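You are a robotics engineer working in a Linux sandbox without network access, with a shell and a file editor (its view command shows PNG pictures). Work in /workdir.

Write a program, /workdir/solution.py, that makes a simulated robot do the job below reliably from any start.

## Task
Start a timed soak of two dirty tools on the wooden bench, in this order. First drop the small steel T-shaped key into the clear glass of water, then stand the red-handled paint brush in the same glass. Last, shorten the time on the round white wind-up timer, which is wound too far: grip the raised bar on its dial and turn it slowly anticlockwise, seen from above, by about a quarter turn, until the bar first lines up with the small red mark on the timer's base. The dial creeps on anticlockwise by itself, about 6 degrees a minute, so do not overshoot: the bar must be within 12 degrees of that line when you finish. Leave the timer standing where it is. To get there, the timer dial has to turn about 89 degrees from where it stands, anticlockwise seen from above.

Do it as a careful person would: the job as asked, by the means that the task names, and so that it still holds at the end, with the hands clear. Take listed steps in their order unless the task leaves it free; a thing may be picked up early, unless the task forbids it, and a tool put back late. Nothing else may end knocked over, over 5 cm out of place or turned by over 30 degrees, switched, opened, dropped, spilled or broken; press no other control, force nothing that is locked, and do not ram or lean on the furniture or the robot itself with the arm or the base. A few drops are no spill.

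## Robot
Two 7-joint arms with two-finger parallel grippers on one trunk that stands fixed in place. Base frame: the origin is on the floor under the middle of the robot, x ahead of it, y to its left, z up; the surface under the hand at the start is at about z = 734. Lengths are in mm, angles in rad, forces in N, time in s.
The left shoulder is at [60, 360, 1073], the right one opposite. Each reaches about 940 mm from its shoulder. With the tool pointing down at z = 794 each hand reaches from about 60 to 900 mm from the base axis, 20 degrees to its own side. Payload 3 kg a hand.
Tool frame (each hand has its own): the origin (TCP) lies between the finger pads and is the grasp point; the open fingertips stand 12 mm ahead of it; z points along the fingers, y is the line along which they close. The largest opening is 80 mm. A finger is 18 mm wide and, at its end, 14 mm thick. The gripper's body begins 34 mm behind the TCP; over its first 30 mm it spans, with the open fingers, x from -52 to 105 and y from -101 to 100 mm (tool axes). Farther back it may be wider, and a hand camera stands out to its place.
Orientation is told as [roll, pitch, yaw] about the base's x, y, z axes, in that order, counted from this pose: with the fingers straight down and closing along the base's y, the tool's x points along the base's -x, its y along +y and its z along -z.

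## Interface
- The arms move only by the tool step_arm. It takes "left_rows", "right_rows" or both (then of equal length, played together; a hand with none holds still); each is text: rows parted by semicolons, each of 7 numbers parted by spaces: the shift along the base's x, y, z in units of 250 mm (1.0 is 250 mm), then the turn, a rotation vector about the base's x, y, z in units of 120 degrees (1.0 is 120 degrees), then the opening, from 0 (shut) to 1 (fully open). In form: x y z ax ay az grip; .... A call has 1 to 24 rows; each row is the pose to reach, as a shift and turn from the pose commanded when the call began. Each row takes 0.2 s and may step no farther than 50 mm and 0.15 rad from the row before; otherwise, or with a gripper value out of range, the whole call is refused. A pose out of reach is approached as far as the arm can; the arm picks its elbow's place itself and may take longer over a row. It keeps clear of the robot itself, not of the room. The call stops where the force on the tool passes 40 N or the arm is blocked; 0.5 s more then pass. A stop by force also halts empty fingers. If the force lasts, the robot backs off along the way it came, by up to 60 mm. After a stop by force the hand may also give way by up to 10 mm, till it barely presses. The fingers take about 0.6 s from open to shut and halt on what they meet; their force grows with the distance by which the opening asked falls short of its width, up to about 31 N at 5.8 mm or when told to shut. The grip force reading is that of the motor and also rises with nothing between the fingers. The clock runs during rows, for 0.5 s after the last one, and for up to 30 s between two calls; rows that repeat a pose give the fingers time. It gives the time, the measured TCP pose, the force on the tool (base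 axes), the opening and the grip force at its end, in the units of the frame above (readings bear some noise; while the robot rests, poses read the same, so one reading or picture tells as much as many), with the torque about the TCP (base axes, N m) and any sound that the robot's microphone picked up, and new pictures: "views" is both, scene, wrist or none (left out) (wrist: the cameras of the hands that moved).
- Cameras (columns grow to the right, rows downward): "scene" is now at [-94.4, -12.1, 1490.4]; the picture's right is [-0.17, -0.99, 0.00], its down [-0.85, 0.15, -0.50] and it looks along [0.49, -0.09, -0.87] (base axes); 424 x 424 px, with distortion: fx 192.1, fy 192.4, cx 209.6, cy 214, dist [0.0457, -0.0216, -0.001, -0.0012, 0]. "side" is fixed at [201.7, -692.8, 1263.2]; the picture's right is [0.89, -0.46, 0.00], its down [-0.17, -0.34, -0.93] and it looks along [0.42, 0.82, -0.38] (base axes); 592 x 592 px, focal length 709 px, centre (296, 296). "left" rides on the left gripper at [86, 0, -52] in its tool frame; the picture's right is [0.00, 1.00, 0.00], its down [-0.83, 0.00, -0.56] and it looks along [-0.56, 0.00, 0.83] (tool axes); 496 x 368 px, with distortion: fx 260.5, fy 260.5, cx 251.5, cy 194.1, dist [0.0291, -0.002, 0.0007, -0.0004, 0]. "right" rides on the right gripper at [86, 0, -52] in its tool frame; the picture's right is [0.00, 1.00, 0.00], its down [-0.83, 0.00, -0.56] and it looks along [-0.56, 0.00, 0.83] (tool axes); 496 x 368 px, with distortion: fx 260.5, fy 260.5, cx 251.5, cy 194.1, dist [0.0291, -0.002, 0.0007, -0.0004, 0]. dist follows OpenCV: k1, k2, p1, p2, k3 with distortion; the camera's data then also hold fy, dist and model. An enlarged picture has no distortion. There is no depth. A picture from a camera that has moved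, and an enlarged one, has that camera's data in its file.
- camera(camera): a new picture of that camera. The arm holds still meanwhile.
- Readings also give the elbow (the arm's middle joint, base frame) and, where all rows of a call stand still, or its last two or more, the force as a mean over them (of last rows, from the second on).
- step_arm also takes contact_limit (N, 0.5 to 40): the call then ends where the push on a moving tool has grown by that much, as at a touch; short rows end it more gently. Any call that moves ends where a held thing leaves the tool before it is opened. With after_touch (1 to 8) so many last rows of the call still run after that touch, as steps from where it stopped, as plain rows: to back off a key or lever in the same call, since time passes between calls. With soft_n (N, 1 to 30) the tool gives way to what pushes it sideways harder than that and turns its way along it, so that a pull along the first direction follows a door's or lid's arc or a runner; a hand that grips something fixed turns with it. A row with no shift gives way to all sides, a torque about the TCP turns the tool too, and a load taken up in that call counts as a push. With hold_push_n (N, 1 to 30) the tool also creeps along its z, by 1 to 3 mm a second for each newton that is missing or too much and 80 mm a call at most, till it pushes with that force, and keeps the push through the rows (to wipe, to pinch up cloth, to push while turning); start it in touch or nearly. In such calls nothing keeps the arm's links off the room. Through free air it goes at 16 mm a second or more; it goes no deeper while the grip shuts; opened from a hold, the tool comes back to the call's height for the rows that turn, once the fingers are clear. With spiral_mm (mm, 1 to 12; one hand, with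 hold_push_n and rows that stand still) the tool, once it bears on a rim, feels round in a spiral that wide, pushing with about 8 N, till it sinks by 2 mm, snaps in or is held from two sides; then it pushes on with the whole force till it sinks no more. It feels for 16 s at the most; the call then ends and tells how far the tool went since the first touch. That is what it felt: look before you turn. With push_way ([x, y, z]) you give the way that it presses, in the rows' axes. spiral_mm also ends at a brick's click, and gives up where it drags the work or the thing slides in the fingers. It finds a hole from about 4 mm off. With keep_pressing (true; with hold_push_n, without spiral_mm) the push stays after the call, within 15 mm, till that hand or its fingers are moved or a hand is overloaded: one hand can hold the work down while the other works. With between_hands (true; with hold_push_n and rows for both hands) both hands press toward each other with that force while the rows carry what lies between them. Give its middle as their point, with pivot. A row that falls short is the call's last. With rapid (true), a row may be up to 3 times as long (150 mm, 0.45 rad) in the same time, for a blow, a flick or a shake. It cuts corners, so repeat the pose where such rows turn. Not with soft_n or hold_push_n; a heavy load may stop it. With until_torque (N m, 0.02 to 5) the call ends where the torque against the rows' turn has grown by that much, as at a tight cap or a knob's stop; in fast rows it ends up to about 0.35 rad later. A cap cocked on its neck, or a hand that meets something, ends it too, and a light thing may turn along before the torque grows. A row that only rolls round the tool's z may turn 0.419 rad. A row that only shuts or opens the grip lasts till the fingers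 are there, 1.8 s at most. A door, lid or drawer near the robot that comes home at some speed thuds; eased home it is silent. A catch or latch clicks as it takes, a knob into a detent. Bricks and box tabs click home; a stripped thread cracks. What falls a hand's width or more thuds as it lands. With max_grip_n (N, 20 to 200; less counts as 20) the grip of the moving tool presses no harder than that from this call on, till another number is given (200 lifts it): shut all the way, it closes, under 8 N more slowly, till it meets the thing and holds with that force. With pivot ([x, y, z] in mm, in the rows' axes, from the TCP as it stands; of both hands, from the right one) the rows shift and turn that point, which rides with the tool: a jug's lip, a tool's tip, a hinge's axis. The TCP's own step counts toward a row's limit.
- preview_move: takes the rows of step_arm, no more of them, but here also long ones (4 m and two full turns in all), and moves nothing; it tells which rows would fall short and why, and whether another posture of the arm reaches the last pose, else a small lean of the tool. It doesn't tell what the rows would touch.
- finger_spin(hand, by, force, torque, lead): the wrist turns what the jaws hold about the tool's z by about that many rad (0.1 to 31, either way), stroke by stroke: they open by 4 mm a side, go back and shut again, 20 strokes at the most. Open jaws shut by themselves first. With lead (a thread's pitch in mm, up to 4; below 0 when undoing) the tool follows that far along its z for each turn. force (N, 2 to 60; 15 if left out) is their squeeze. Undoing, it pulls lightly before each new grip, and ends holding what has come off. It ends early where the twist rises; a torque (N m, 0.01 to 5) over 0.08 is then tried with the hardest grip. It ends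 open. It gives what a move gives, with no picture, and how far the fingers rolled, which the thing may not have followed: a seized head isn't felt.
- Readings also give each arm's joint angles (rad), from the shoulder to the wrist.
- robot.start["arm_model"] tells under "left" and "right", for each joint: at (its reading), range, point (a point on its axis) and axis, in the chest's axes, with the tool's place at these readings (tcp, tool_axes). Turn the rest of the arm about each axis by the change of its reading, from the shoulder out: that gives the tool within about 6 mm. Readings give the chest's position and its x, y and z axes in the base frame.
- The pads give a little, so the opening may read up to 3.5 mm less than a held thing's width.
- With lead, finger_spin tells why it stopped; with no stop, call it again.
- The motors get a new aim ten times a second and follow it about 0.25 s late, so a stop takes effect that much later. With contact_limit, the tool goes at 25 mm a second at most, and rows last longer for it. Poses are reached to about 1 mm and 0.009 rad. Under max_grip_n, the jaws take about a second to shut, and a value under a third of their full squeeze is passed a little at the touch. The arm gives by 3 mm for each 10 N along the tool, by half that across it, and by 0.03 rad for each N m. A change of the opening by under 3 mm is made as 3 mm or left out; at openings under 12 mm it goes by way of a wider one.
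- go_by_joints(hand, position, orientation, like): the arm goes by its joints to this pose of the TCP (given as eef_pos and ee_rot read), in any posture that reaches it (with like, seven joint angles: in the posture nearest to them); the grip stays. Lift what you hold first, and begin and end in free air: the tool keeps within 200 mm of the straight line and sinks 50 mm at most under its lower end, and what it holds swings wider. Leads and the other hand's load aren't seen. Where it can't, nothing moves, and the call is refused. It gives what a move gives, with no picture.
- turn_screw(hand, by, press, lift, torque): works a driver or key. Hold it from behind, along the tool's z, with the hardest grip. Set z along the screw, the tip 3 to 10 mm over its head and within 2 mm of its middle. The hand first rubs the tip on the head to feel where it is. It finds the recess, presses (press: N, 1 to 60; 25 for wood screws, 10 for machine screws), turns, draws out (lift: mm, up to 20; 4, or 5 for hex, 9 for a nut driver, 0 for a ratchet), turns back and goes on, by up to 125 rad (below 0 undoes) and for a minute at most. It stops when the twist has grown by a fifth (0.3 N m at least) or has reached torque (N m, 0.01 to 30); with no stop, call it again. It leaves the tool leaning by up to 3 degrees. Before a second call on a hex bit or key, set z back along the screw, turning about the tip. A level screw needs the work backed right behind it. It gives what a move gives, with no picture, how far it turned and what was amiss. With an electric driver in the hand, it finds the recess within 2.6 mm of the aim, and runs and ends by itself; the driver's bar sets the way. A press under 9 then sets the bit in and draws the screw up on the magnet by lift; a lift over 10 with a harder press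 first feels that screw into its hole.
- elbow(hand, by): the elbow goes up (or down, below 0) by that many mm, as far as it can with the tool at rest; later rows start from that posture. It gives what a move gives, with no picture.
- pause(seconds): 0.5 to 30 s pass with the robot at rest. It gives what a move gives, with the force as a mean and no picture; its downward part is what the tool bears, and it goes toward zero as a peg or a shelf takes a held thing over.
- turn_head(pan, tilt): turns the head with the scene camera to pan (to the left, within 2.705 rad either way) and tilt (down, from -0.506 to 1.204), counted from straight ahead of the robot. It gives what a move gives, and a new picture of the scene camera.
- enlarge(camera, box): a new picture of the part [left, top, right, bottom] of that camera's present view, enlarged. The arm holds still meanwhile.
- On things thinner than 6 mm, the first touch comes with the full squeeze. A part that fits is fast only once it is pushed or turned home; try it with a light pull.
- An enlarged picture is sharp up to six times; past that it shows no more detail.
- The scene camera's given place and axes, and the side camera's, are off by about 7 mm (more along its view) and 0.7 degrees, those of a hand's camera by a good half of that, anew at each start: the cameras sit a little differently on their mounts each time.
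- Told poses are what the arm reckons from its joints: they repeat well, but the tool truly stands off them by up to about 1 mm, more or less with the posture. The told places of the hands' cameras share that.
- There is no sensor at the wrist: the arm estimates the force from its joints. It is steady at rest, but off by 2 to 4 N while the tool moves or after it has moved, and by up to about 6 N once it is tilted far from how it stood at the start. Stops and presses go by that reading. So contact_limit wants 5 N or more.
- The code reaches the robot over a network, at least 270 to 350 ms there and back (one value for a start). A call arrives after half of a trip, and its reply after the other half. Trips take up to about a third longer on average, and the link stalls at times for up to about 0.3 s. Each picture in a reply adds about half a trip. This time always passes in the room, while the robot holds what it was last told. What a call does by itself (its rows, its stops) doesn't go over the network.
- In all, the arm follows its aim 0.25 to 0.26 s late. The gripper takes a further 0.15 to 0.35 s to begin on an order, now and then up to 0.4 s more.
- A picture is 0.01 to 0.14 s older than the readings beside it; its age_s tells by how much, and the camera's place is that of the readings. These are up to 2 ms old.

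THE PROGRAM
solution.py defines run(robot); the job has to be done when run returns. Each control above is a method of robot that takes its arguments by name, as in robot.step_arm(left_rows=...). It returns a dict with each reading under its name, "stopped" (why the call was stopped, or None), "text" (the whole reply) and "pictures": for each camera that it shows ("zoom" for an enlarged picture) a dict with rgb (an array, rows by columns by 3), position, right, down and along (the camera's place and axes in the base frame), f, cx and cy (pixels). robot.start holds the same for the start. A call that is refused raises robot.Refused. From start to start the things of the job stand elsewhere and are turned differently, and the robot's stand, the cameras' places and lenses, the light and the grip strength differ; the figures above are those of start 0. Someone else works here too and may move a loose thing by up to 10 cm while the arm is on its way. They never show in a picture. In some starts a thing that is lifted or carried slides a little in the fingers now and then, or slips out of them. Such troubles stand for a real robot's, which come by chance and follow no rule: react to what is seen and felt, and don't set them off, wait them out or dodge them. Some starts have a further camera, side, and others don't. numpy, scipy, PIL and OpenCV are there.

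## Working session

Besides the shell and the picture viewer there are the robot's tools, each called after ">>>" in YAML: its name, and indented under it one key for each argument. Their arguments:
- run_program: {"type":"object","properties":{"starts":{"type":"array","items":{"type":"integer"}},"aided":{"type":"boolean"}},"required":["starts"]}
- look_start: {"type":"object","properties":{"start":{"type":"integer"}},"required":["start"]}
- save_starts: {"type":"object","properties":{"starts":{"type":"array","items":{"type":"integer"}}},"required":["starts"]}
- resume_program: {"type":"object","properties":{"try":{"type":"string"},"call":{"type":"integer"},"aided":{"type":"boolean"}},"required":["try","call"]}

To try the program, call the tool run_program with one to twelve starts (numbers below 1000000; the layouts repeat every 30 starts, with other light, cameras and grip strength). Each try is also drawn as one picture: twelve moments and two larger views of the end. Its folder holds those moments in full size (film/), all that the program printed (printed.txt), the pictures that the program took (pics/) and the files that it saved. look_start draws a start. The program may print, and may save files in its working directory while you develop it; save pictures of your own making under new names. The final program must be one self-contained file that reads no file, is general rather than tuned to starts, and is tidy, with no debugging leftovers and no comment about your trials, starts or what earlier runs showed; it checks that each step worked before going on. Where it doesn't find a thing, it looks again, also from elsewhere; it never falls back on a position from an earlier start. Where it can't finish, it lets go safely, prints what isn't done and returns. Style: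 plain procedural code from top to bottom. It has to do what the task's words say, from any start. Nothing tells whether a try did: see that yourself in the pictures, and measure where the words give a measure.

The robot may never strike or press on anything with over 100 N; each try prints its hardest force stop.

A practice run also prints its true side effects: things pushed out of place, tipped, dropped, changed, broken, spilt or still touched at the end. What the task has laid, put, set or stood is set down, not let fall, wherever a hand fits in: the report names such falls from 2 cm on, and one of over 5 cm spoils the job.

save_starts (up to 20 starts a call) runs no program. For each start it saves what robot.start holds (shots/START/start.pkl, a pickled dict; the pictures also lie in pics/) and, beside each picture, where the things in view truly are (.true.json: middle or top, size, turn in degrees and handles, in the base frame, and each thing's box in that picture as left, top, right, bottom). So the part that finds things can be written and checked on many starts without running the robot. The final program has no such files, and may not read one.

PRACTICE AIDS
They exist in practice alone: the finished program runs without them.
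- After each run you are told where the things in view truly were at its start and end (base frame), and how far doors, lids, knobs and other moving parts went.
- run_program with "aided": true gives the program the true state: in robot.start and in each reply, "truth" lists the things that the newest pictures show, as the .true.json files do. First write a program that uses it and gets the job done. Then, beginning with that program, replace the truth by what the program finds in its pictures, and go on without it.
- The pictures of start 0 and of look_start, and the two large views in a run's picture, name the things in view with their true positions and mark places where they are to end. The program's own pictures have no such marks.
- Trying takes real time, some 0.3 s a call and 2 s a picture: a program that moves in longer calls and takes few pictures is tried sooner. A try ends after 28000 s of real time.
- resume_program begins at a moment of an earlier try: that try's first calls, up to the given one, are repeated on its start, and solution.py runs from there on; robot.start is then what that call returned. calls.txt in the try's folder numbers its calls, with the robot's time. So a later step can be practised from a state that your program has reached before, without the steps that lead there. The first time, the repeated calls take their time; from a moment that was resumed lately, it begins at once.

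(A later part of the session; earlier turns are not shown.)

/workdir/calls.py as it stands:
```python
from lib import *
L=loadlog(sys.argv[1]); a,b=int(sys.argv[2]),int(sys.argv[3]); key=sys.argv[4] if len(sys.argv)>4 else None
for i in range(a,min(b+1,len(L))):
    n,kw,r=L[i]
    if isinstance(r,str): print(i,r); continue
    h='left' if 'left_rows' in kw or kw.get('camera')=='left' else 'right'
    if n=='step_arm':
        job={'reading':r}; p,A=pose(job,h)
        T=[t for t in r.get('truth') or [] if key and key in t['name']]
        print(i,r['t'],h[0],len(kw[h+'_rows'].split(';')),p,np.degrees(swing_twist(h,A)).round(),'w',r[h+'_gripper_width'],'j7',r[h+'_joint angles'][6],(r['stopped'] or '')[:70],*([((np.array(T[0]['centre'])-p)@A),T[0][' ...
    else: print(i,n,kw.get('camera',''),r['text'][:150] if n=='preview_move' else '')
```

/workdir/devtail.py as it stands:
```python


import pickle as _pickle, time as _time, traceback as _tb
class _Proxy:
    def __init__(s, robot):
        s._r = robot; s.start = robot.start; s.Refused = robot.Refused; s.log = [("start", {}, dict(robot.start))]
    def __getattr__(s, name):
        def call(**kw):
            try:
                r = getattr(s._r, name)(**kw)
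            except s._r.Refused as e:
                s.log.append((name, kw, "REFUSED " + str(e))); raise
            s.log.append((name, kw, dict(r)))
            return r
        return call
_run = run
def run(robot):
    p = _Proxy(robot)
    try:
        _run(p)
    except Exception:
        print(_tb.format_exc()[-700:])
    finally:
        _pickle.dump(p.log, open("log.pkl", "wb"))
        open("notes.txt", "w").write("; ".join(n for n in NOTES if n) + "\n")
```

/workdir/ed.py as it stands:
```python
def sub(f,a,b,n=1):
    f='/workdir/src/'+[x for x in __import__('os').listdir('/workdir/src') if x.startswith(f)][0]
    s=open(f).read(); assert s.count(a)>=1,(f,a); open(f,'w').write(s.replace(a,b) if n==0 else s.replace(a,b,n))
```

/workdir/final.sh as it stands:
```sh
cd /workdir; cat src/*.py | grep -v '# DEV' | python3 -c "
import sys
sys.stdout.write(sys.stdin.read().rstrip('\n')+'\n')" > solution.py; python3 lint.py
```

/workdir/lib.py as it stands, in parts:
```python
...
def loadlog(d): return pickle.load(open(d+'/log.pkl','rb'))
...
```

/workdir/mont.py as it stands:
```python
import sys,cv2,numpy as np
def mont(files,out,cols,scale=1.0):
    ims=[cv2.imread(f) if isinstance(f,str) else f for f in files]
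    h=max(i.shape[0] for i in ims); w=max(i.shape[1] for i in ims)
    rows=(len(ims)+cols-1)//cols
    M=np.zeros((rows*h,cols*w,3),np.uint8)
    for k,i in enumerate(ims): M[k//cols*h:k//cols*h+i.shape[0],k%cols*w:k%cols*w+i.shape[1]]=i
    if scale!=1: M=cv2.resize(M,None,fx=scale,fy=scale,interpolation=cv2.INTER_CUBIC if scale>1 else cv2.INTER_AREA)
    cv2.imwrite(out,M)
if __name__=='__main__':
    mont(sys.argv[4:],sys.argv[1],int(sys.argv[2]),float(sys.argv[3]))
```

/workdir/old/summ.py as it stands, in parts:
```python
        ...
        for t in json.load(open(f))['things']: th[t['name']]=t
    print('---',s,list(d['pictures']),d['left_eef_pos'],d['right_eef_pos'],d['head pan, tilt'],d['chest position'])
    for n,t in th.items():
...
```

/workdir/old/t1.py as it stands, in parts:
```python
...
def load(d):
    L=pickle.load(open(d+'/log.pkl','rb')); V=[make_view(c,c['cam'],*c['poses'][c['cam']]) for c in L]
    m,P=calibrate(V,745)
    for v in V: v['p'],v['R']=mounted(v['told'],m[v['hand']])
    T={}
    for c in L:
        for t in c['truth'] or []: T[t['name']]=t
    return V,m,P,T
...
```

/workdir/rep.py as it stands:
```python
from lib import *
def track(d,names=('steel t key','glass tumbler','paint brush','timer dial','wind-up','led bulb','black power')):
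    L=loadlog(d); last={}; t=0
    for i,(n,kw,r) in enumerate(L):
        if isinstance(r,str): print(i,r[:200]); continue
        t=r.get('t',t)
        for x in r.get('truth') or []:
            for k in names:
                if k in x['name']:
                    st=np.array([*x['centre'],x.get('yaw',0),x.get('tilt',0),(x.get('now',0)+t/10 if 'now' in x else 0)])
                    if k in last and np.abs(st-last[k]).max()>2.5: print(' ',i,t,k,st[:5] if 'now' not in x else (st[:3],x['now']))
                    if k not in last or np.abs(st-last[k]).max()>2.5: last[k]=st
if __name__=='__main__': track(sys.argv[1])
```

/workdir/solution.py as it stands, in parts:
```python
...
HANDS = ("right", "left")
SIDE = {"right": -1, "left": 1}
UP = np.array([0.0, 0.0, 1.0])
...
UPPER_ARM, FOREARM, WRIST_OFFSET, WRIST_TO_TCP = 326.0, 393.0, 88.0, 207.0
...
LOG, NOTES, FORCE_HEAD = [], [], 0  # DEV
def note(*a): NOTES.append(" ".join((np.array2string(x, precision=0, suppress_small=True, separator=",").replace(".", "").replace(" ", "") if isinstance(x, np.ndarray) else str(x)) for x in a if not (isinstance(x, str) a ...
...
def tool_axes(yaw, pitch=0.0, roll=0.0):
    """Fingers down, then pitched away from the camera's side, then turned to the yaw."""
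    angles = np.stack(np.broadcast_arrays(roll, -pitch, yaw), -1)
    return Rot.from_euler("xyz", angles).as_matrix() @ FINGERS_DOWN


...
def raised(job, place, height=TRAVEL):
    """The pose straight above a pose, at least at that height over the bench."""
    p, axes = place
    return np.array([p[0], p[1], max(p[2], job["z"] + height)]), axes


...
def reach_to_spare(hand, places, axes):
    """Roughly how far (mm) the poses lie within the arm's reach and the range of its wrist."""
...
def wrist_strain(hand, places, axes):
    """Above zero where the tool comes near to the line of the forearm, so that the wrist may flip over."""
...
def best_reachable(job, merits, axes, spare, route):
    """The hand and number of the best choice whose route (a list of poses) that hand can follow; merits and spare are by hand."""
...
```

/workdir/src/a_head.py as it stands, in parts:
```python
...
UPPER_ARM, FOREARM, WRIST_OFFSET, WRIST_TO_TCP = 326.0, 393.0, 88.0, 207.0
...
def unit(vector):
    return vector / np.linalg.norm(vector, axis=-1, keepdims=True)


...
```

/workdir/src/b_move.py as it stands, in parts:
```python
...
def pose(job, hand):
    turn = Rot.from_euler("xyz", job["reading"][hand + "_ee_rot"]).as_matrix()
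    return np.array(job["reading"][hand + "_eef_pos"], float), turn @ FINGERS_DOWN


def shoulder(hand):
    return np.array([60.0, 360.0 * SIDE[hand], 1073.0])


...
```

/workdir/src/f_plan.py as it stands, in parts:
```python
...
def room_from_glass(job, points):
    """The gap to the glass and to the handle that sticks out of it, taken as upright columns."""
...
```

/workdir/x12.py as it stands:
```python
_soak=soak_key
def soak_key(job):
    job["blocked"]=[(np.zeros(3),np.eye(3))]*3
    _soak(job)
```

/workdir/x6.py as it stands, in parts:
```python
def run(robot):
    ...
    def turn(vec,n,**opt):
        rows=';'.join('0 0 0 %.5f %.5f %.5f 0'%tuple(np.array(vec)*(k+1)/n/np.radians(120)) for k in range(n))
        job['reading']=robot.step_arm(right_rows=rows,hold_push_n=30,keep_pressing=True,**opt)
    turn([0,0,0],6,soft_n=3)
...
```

```bash
cd /workdir && d=$(ls -d runs/*_start48 | tail -1); python3 calls.py $d 27 36 | cut -c1-160; python3 - <<'E'
from lib import *
d=sorted(glob.glob('runs/*_start48'))[-1]
L=loadlog(d)
for i in range(28,35):
    n,kw,r=L[i]
    if n=='step_arm': print(i,r['text'][:260].replace('\n',' | '),'...',kw['right_rows'].split(';')[-1],r['right_joint angles'])
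E
```

```text
27 preview_move  right hand would fall short: row 6, 7 (row 6: the arm is stretched; short by 11.0 mm and 2.793 rad; another posture of the arm reaches the last
28 62.3 r 22 [755.1 -14.6 965.3] [  8. -15.  76.] w 80.0 j7 -0.757 
29 65.6 r 11 [845.5  -5.4 964.3] [  6. -17.  20.] w 80.0 j7 0.094 
30 preview_move  every row is in reach
31 67.9 r 5 [846.6  -5.1 865. ] [  6. -17.  20.] w 80.0 j7 0.098 
32 70.0 r 1 [846.5  -5.  865.4] [  6. -17.  20.] w 0.0 j7 0.098 
33 71.0 r 1 [846.8  -5.4 865.9] [  6. -17.  20.] w 0.0 j7 0.11 
34 74.7 r 19 [843.9  -5.9 799.9] [  6. -17.  20.] w 0.0 j7 0.105 
35 76.3 r 4 [843.8  -6.2 875.4] [  6. -17.  20.] w 0.0 j7 0.098 
36 78.9 r 8 [722.7  46.1 965.7] [ 2. -5. 20.] w 79.6 j7 0.222 
28 t: 62.3 | left_eef_pos: [554.4, 448.0, 1053.5] | left_ee_rot: [0.002, 0.0, -2.599] | left_contact_force: [0.2, -0.5, 0.8] | left_torque: [-0.08, -0.05, -0.21] | left_gripper_width: 80.0 | left_grip_force: 0.1 | left_joint angles: [-0.97, -0.162, 0.77, 2.25, 0.134, 1.012, -2 ... 0.05590 0.09612 0.00349 0.26417 0.17809 -1.19058 1.00000 [0.276, 0.686, 0.236, 1.447, -0.211, 0.733, -0.757]
29 t: 65.6 | left_eef_pos: [554.4, 448.2, 1053.5] | left_ee_rot: [0.002, 0.0, -2.599] | left_contact_force: [-0.1, -0.3, 0.9] | left_torque: [-0.07, -0.25, -0.32] | left_gripper_width: 80.0 | left_grip_force: 0.1 | left_joint angles: [-0.97, -0.162, 0.77, 2.25, 0.134, 1.012, - ... 0.36425 0.03714 -0.00091 0.11854 0.04244 -0.45035 1.00000 [0.417, 1.152, 0.035, 0.609, -0.068, 1.072, 0.094]
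31 t: 67.9 | left_eef_pos: [554.5, 448.2, 1053.4] | left_ee_rot: [0.002, 0.0, -2.599] | left_contact_force: [-0.4, -1.1, 0.9] | left_torque: [0.09, -0.23, -0.15] | left_gripper_width: 80.0 | left_grip_force: 0.1 | left_joint angles: [-0.97, -0.162, 0.77, 2.25, 0.134, 1.012, -2 ... 0.00265 0.00034 -0.39691 0.00282 -0.00108 -0.00162 1.00000 [0.414, 1.269, 0.037, 0.651, -0.066, 0.909, 0.098]
32 t: 70.0 | left_eef_pos: [554.4, 448.2, 1053.5] | left_ee_rot: [0.002, 0.0, -2.599] | left_contact_force: [-0.5, -1.3, 0.8] | left_mean force: [-0.44, -1.34, 0.79] | left_torque: [0.13, -0.23, -0.19] | left_gripper_width: 80.0 | left_grip_force: 0.1 | left_joint angles: [-0.97 ... 0.00000 0.00000 0.00000 0.00000 0.00000 -0.00000 0.00000 [0.414, 1.269, 0.037, 0.651, -0.066, 0.909, 0.098]
33 t: 71.0 | left_eef_pos: [554.4, 448.1, 1053.5] | left_ee_rot: [0.002, 0.0, -2.599] | left_contact_force: [-0.5, -1.4, 0.8] | left_torque: [0.12, -0.24, -0.18] | left_gripper_width: 80.0 | left_grip_force: 0.0 | left_joint angles: [-0.97, -0.162, 0.77, 2.25, 0.134, 1.012, -2 ... -0.00135 -0.00126 0.00000 -0.00168 -0.00070 -0.00247 0.00000 [0.417, 1.274, 0.028, 0.639, -0.07, 0.918, 0.11]
34 t: 74.7 | left_eef_pos: [554.3, 448.2, 1053.5] | left_ee_rot: [0.002, 0.0, -2.599] | left_contact_force: [-0.6, -0.3, 1.6] | left_torque: [-0.06, -0.27, -0.2] | left_gripper_width: 80.0 | left_grip_force: 0.0 | left_joint angles: [-0.97, -0.162, 0.77, 2.25, 0.134, 1.012, -2 ... -0.00255 0.00034 -0.47663 0.00249 -0.00020 0.00268 0.00000 [0.419, 1.477, 0.035, 0.438, -0.066, 0.909, 0.105]
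```

```bash
cd /workdir && python3 - <<'E'
from lib import *
d=sorted(glob.glob('runs/*_start48'))[-1]
L=loadlog(d)
t=L[34][2]['text']; print(t[t.find('right_eef'):][:1100]); print(L[34][2]['stopped'])
print(L[0][2]['arm_model']['right'] if 'arm_model' in L[0][2] else '')
E
```

```text
right_eef_pos: [843.9, -5.9, 799.9]
right_ee_rot: [0.004, -0.318, 0.344]
right_contact_force: [1.0, 0.8, 1.6]
right_torque: [-0.08, 0.14, 0.04]
right_gripper_width: 0.0
right_grip_force: 25.0
right_joint angles: [0.419, 1.477, 0.035, 0.438, -0.066, 0.909, 0.105]
right_elbow: [352.8, -226.2, 1021.0]
right hand out of reach, approached as far as the arm can: row 8 (row 8: the arm is stretched; short by 10.0 mm and 0.0 rad)
right joints allow a turn about the tool's z of: [2.094, -3.84]
chest position: [0.0, -0.1, 1072.9]
chest axes: [[1.0, 0.0, 0.0], [0.0, 1.0, 0.0], [0.0, 0.0, 1.0]]
head pan, tilt: [0.215, 0.665]
None
{'at': [0.26756, -0.13666, 0.10123, 2.06298, 0.01449, 1.21423, 0.36268], 'range': [[-2.86234, 2.86234], [-1.72788, 1.72788], [-2.86234, 2.86234], [0.10472, 3.03687], [-2.86234, 2.86234], [-0.57596, 3.12414], [-3.64774, 2.07694]], 'point': [[60.0, -360.0, 0.0], [60.0, -360.0, 0.0], [18.5, -371.4, 313.1], [94.7, -341.8, 324.2], [457.6, -202.8, 267.6], [457.6, -202.8, 267.6], [539.9, -171.5, 160.7]], 'axis': [[0.0, 0.0, 1.0], [-0.2644, 0.9644, 0.0], [-0.1314, -0.036, 0.9907], [-0.3596, 0.933, -0.0138], [0.8762, 0.3326, -0.3487], [-0.3549, 0.9349, -0.0001], [0.0003, 0.0, -1.0]], 'slides': [False, False, False, False, False, False, False], 'tcp': [540.0, -171.5, 60.7], 'tool_axes': [[-1.0, -0.0002, -0.0003], [-0.0002, 1.0, 0.0], [0.0003, 0.0, -1.0]]}
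```

```bash
cd /workdir && python3 - <<'E'
from ed import sub
sub('g','''    spare = {hand: np.minimum(*[reach_to_spare(hand, places + up * UP, axes) for up in (0, 200)]) for hand in HANDS}
''','''    spare = {hand: reach_to_spare(hand, np.array([starts, places, places + 200 * UP]), axes).min(0) for hand in HANDS}
''')
sub('g','''    hand, n = best_reachable(job, merits, axes, spare, lambda n: [raised(job, (starts[n], axes[n])), (places[n], axes[n])])
''','''    hand, n = best_reachable(job, merits, axes, spare,
                             lambda n: [raised(job, (starts[n], axes[n])), (starts[n], axes[n]), (places[n], axes[n])])
''')
E
cat src/*.py x12.py devtail.py > solution.py; python3 -c "import solution"
```

```text
(no output)
```

>>> run_program:
  starts: [18]
  aided: true

```text
start 18: the program ran to its end; ended at 231 s after 110 calls; force stops 0; side effects: none; picture: runs/041_start18/film.png
truly, at the start (base frame, mm): small steel t key middle [822.0, -1.0, 738.0], turned -19.0 degrees; glass tumbler middle [645.0, -8.0, 780.0], turned -90.0 degrees; medium red paint brush middle [691.0, 116.0, 741.0], turned 31.0 degrees; timer dial middle [767.0, -113.0, 763.0], turned to 268.8 degrees (shut 0.0, open 330.0); black webbing strap middle [667.0, 261.0, 743.0], its own corners [[664.0, 134.0, 735.0], [656.0, 294.0, 747.0], [637.0, 318.0, 741.0], [634.0, 141.0, 735.0]], 88% lying open; brown capacitor middle [740.0, -215.0, 757.0], turned -64.0 degrees; black and red screwdriver middle [711.0, -382.0, 749.0], turned -53.0 degrees; keyboard power slider middle [726.0, -195.0, 751.0], slid to 0.0 (shut 0.0, open 5.0); pale grey light switch middle [677.0, 298.0, 740.0], turned -73.0 degrees; brown capacitor middle [749.0, -211.0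, 757.0], turned -63.0 degrees; black keyboard middle [746.0, -271.0, 745.0], turned -63.0 degrees; green aaa battery middle [761.0, -200.0, 747.0], turned -63.0 degrees; grey aaa battery middle [741.0, -161.0, 747.0], turned -63.0 degrees; junction box lid middle [632.0, -459.0, 758.0], turned -134.0 degrees; big led bulb middle [770.0, 115.0, 766.0], turned -76.0 degrees; black power adapter middle [701.0, 61.0, 749.0], turned 176.0 degrees
truly, at the end (base frame, mm): small steel t key middle [647.0, -6.0, 750.0], turned -40.0 degrees; glass tumbler middle [648.0, -6.0, 780.0], turned -90.0 degrees; medium red paint brush middle [625.0, 22.0, 833.0], turned -52.0 degrees; timer dial middle [767.0, -113.0, 763.0], turned to 182.7 degrees (shut 0.0, open 330.0); junction box lid middle [632.0, -459.0, 758.0], turned -134.0 degrees; black aerial middle [620.0, 450.0, 740.0], turned -90.0 degrees; white junction box middle [629.0, -455.0, 745.0], turned -134.0 degrees; black and red screwdriver middle [711.0, -382.0, 749.0], turned -53.0 degrees; blue plastic clip middle [649.0, -598.0, 744.0], turned -90.0 degrees; white card insert middle [680.0, 610.0, 763.0], turned -167.0 degrees; pale grey light switch middle [677.0, 298.0, 740.0], turned -73.0 degrees; black trim bar middle [738.0, 557.0, 741.0], turned -159.0 degrees; black webbing strap middle [667.0, 261.0, 743.0], its own corners [[664.0, 134.0, 735.0], [656.0, 295.0, 747.0], [637.0, 318.0, 741.0], [634.0, 141.0, 735.0]], 88% lying open; round yellow sticker middle [796.0, 470.0, 762.0], its own corners [[785.0, 481.0, 762.0], [785.0, 459.0, 762.0], [811.0, 459.0, 762.0], [811.0, 481.0, 762.0]], 100% lying open; clear case lid middle [802.0, -500.0, 760.0], turned to -0.0 degrees (shut 0.0, open 150.0);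 small black speaker middle [794.0, -494.0, 746.0], turned 174.0 degrees
truly, parts that move: timer dial turns from 0 (shut) to 330 (open) degrees: 268.8 at the start, 182.7 to 268.8 on the way, 182.7 at the end; keyboard power slider slides from 0 (shut) to 5 (open) mm: 0 at the start, 0 to 0 on the way, 0 at the end; clear case lid turns from 0 (shut) to 150 (open) degrees: -0 at the start, -0 to -0 on the way, -0 at the end; keyboard battery spring slides from 0 (shut) to 6 (open) mm: 2.6 at the start, 2.6 to 2.6 on the way, 2.6 at the end; carriage guide rod slides from 0 (shut) to 26 (open) mm: 0 at the start, 0 to 0 on the way, 0 at the end
```

```bash
cd /workdir && d=$(ls -d runs/*_start18 | tail -1); cat $d/notes.txt | cut -c1-200; python3 rep.py $d | grep -v brush | grep -v timer | cut -c1-70 | head -3; sh final.sh; md5sum solution.py; wc -l solution.py; awk 'length>130' solution.py
```

```text
KEY t48 [820,-1,739] [0.86]; 
DRAG [-45,0,0]; r m-4 s18 try1; p-36 y210 o0 r-1; touch 16.9; G [4,1] [0.58]; 
KEY t86 [769,-26,739] [0.88]; r m9 s25; a4 s0 p-9 y165 o18 r8; touch -1.5; w 4.9 F30 up0.1; glass [-0,1] [0.59]; drop [-15,-45,0] r25; rim [-1,1] [0.81]; in [-1,2] [0.83]; 
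BRUSH t121 [608,65,742] [0.75]; r m6 s1; a27 s24 p-20 y55 o34 r3; seen 2.1 [0.97]; touch 0.2; w 17.6 F30 up-0.2; glass [-0,0] [0.65]; lean 120 n0; watch 170; watch 120; held [-4,1,-3] [0.9]; rim [-1,-
DIAL t193 [767,-113] [48,117]; r m29 s46; q0 p0 sh1.0 r12; touch -1.9; w 4.7; T 0.02 F [1.6, 1.0, 28.0] z-3.1; 
DIAL t227 [767,-113] [115,118]
  32 66.9 steel t key [770. -26. 738. -15.   0.]
  32 66.9 glass tumbler [648.  -6. 781. -90.   0.]
  49 105.6 steel t key [769. -27. 768. -15.   1.]
70c1c4963931c36e9ad1ef1352761bc1  solution.py
1374 solution.py
```

```bash
cd /workdir && python3 calls.py runs/041_start18 27 34 | cut -c1-170; md5sum solution.py; grep -c "DEV\|note(\|FORCE_HEAD" solution.py; cp -r src old/src_v6; cp solution.py old/final_v6.py
```

```text
27 preview_move  right hand would fall short: row 5, 6, 7 (row 5: joint 7 at its end (1 is at the shoulder); short by 9.0 mm and 2.339 rad; another posture of the arm 
28 preview_move  every row is in reach
29 58.4 r 10 [840.2  -8.5 865.1] [ 18. -31. 210.] w 79.9 j7 -2.855 
30 60.3 r 1 [840.1  -8.6 865.2] [ 18. -31. 210.] w 0.0 j7 -2.855 
31 61.4 r 1 [840.9  -7.3 864.9] [ 18. -31. 210.] w 0.0 j7 -2.85 
32 66.9 r 19 [845.8  -8.2 773.4] [ 19. -32. 210.] w 0.0 j7 -2.896 stopped in row 14 (right hand): the arm was blocked (forearm on someth
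33 68.9 r 6 [845.6  -9.1 873.3] [ 19. -32. 210.] w 0.0 j7 -2.871 
34 74.2 r 22 [756.5   7.5 965.4] [  8.  -9. 103.] w 79.9 j7 -1.208 
70c1c4963931c36e9ad1ef1352761bc1  solution.py
0
```

```bash
cd /workdir && cat > w2.py <<'E'
from lib import *
def wrist(hand,places,axes):
    along = axes[..., 2]
    to_wrist = places - WRIST_TO_TCP * along - shoulder(hand)
    across = unit(to_wrist - (to_wrist * along).sum(-1, keepdims=True) * along)
    return shoulder(hand)+to_wrist - WRIST_OFFSET * across
out=[]
for f in sorted(glob.glob('runs/0[12][0-9]_*/log.pkl'))+sorted(glob.glob('runs/03[3-9]_*/log.pkl'))+sorted(glob.glob('runs/04*/log.pkl')):
    L=pickle.load(open(f,'rb')); g=None; best=(1e9,)
    for i,(nm,kw,r) in enumerate(L):
        if isinstance(r,str) or 'left_eef_pos' not in r: continue
        for t in r.get('truth') or []:
            if 'glass tumbler' in t['name']: g=np.array(t['centre'][:2])
        if g is None: continue
        for h in HANDS:
            p,A=pose({'reading':r},h); w=wrist(h,p,A); e=np.array(r[h+'_elbow'])
            job=dict(glass=g,z=734.,handle=[])
            a=room_from_glass(job,w[None]); b=room_from_glass(job,np.linspace(w,e,12))
            if b<best[0]: best=(round(b),round(a),f[5:-8],i,h,w.round(),e.round(),(r.get('stopped') or '')[30:70])
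    if best[0]<1e8: out.append(best)
for b in sorted(out,key=lambda b:b[0])[:8]: print(*b)
E
python3 w2.py
```

```text
78 78 041_start18 32 right [671. -92. 887.] [ 378. -286. 1062.] : the arm was blocked (forearm on someth
94 94 013_start110 70 right [673. -32. 920.] [ 362. -246. 1027.] 
101 101 022_start198 35 left [684.  66. 917.] [ 366.  247. 1061.] 
103 103 026_start227 34 right [618. -91. 918.] [ 372. -298. 1145.] 
105 105 018_start129 53 right [668. -47. 920.] [ 373. -269. 1054.] 
105 105 035_start18 34 left [684.  73. 919.] [ 374.  272. 1055.] 
106 106 039_start48 50 left [685.  74. 919.] [ 374.  271. 1056.] 
115 115 023_start195 34 right [629. -28. 940.] [ 367. -258. 1121.] 
```

```bash
cd /workdir && python3 - <<'E'
from ed import sub
sub('a','''UPPER_ARM, FOREARM, WRIST_OFFSET, WRIST_TO_TCP = 326.0, 393.0, 88.0, 207.0''','''UPPER_ARM, FOREARM, WRIST_OFFSET, WRIST_TO_TCP, WRIST_RADIUS = 326.0, 393.0, 88.0, 207.0, 90.0''')
sub('f','''def reach_to_spare(hand, places, axes):
    """Roughly how far (mm) the poses lie within the arm's reach and the range of its wrist."""
    along = axes[..., 2]
    to_wrist = places - WRIST_TO_TCP * along - shoulder(hand)
    across = unit(to_wrist - (to_wrist * along).sum(-1, keepdims=True) * along)
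    turn = SIDE[hand] * np.arctan2((across * axes[..., 1]).sum(-1), -(across * axes[..., 0]).sum(-1))
    slack = UPPER_ARM + FOREARM - 7 - np.linalg.norm(to_wrist - WRIST_OFFSET * across, axis=-1)
''','''def wrist_places(hand, places, axes):
    """Where the forearm ends at each of the poses, and the direction from there to the tool's axis."""
    along = axes[..., 2]
    arm = places - WRIST_TO_TCP * along - shoulder(hand)
    across = unit(arm - (arm * along).sum(-1, keepdims=True) * along)
    return shoulder(hand) + arm - WRIST_OFFSET * across, across


def room_for_wrist(job, hand, places, axes):
    return room_from_glass(job, wrist_places(hand, places, axes)[0][:, None]) - WRIST_RADIUS


def reach_to_spare(hand, places, axes):
    """Roughly how far (mm) the poses lie within the arm's reach and the range of its wrist."""
    wrist, across = wrist_places(hand, places, axes)
    turn = SIDE[hand] * np.arctan2((across * axes[..., 1]).sum(-1), -(across * axes[..., 0]).sum(-1))
    slack = UPPER_ARM + FOREARM - 7 - np.linalg.norm(wrist - shoulder(hand), axis=-1)
''')
sub('g','''    merits = {hand: merits + liked.get(hand, 0) - 5 * wrist_strain(hand, places, axes) for hand in HANDS}
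''','''    merits = {hand: merits + liked.get(hand, 0) - 5 * wrist_strain(hand, places, axes)
              + np.minimum(room_for_wrist(job, hand, starts, axes), 0) for hand in HANDS}
''')
E
python3 - <<'E'
import os; os.chdir('/workdir')
from lib import *
import importlib.util
sp=importlib.util.spec_from_file_location('v6','old/final_v6.py'); v6=importlib.util.module_from_spec(sp); sp.loader.exec_module(v6)
rng=np.random.default_rng(0); P=rng.uniform([500,-200,740],[850,200,1000],(50,3)); A=tool_axes(rng.uniform(0,6,50),rng.uniform(-.6,.6,50))
for h in HANDS: print(np.abs(reach_to_spare(h,P,A)-v6.reach_to_spare(h,P,A)).max(), reach_to_spare(h,P[0],A[0]), room_for_wrist(dict(glass=np.array([645,-8.]),z=734.,handle=[]),h,P,A).shape)
E
sh final.sh; md5sum solution.py; awk 'length>130' solution.py; grep -c "DEV\|note(\|FORCE_HEAD" solution.py; rm -rf old/src_v6; cp -r src old/src_v6; cp solution.py old/final_v6.py
```

```text
1.1368683772161603e-13 33.119532453617126 (50,)
1.1368683772161603e-13 -46.63933268754192 (50,)
41ef9bb669e9648c3b8ea1b7096459b9  solution.py
0
```

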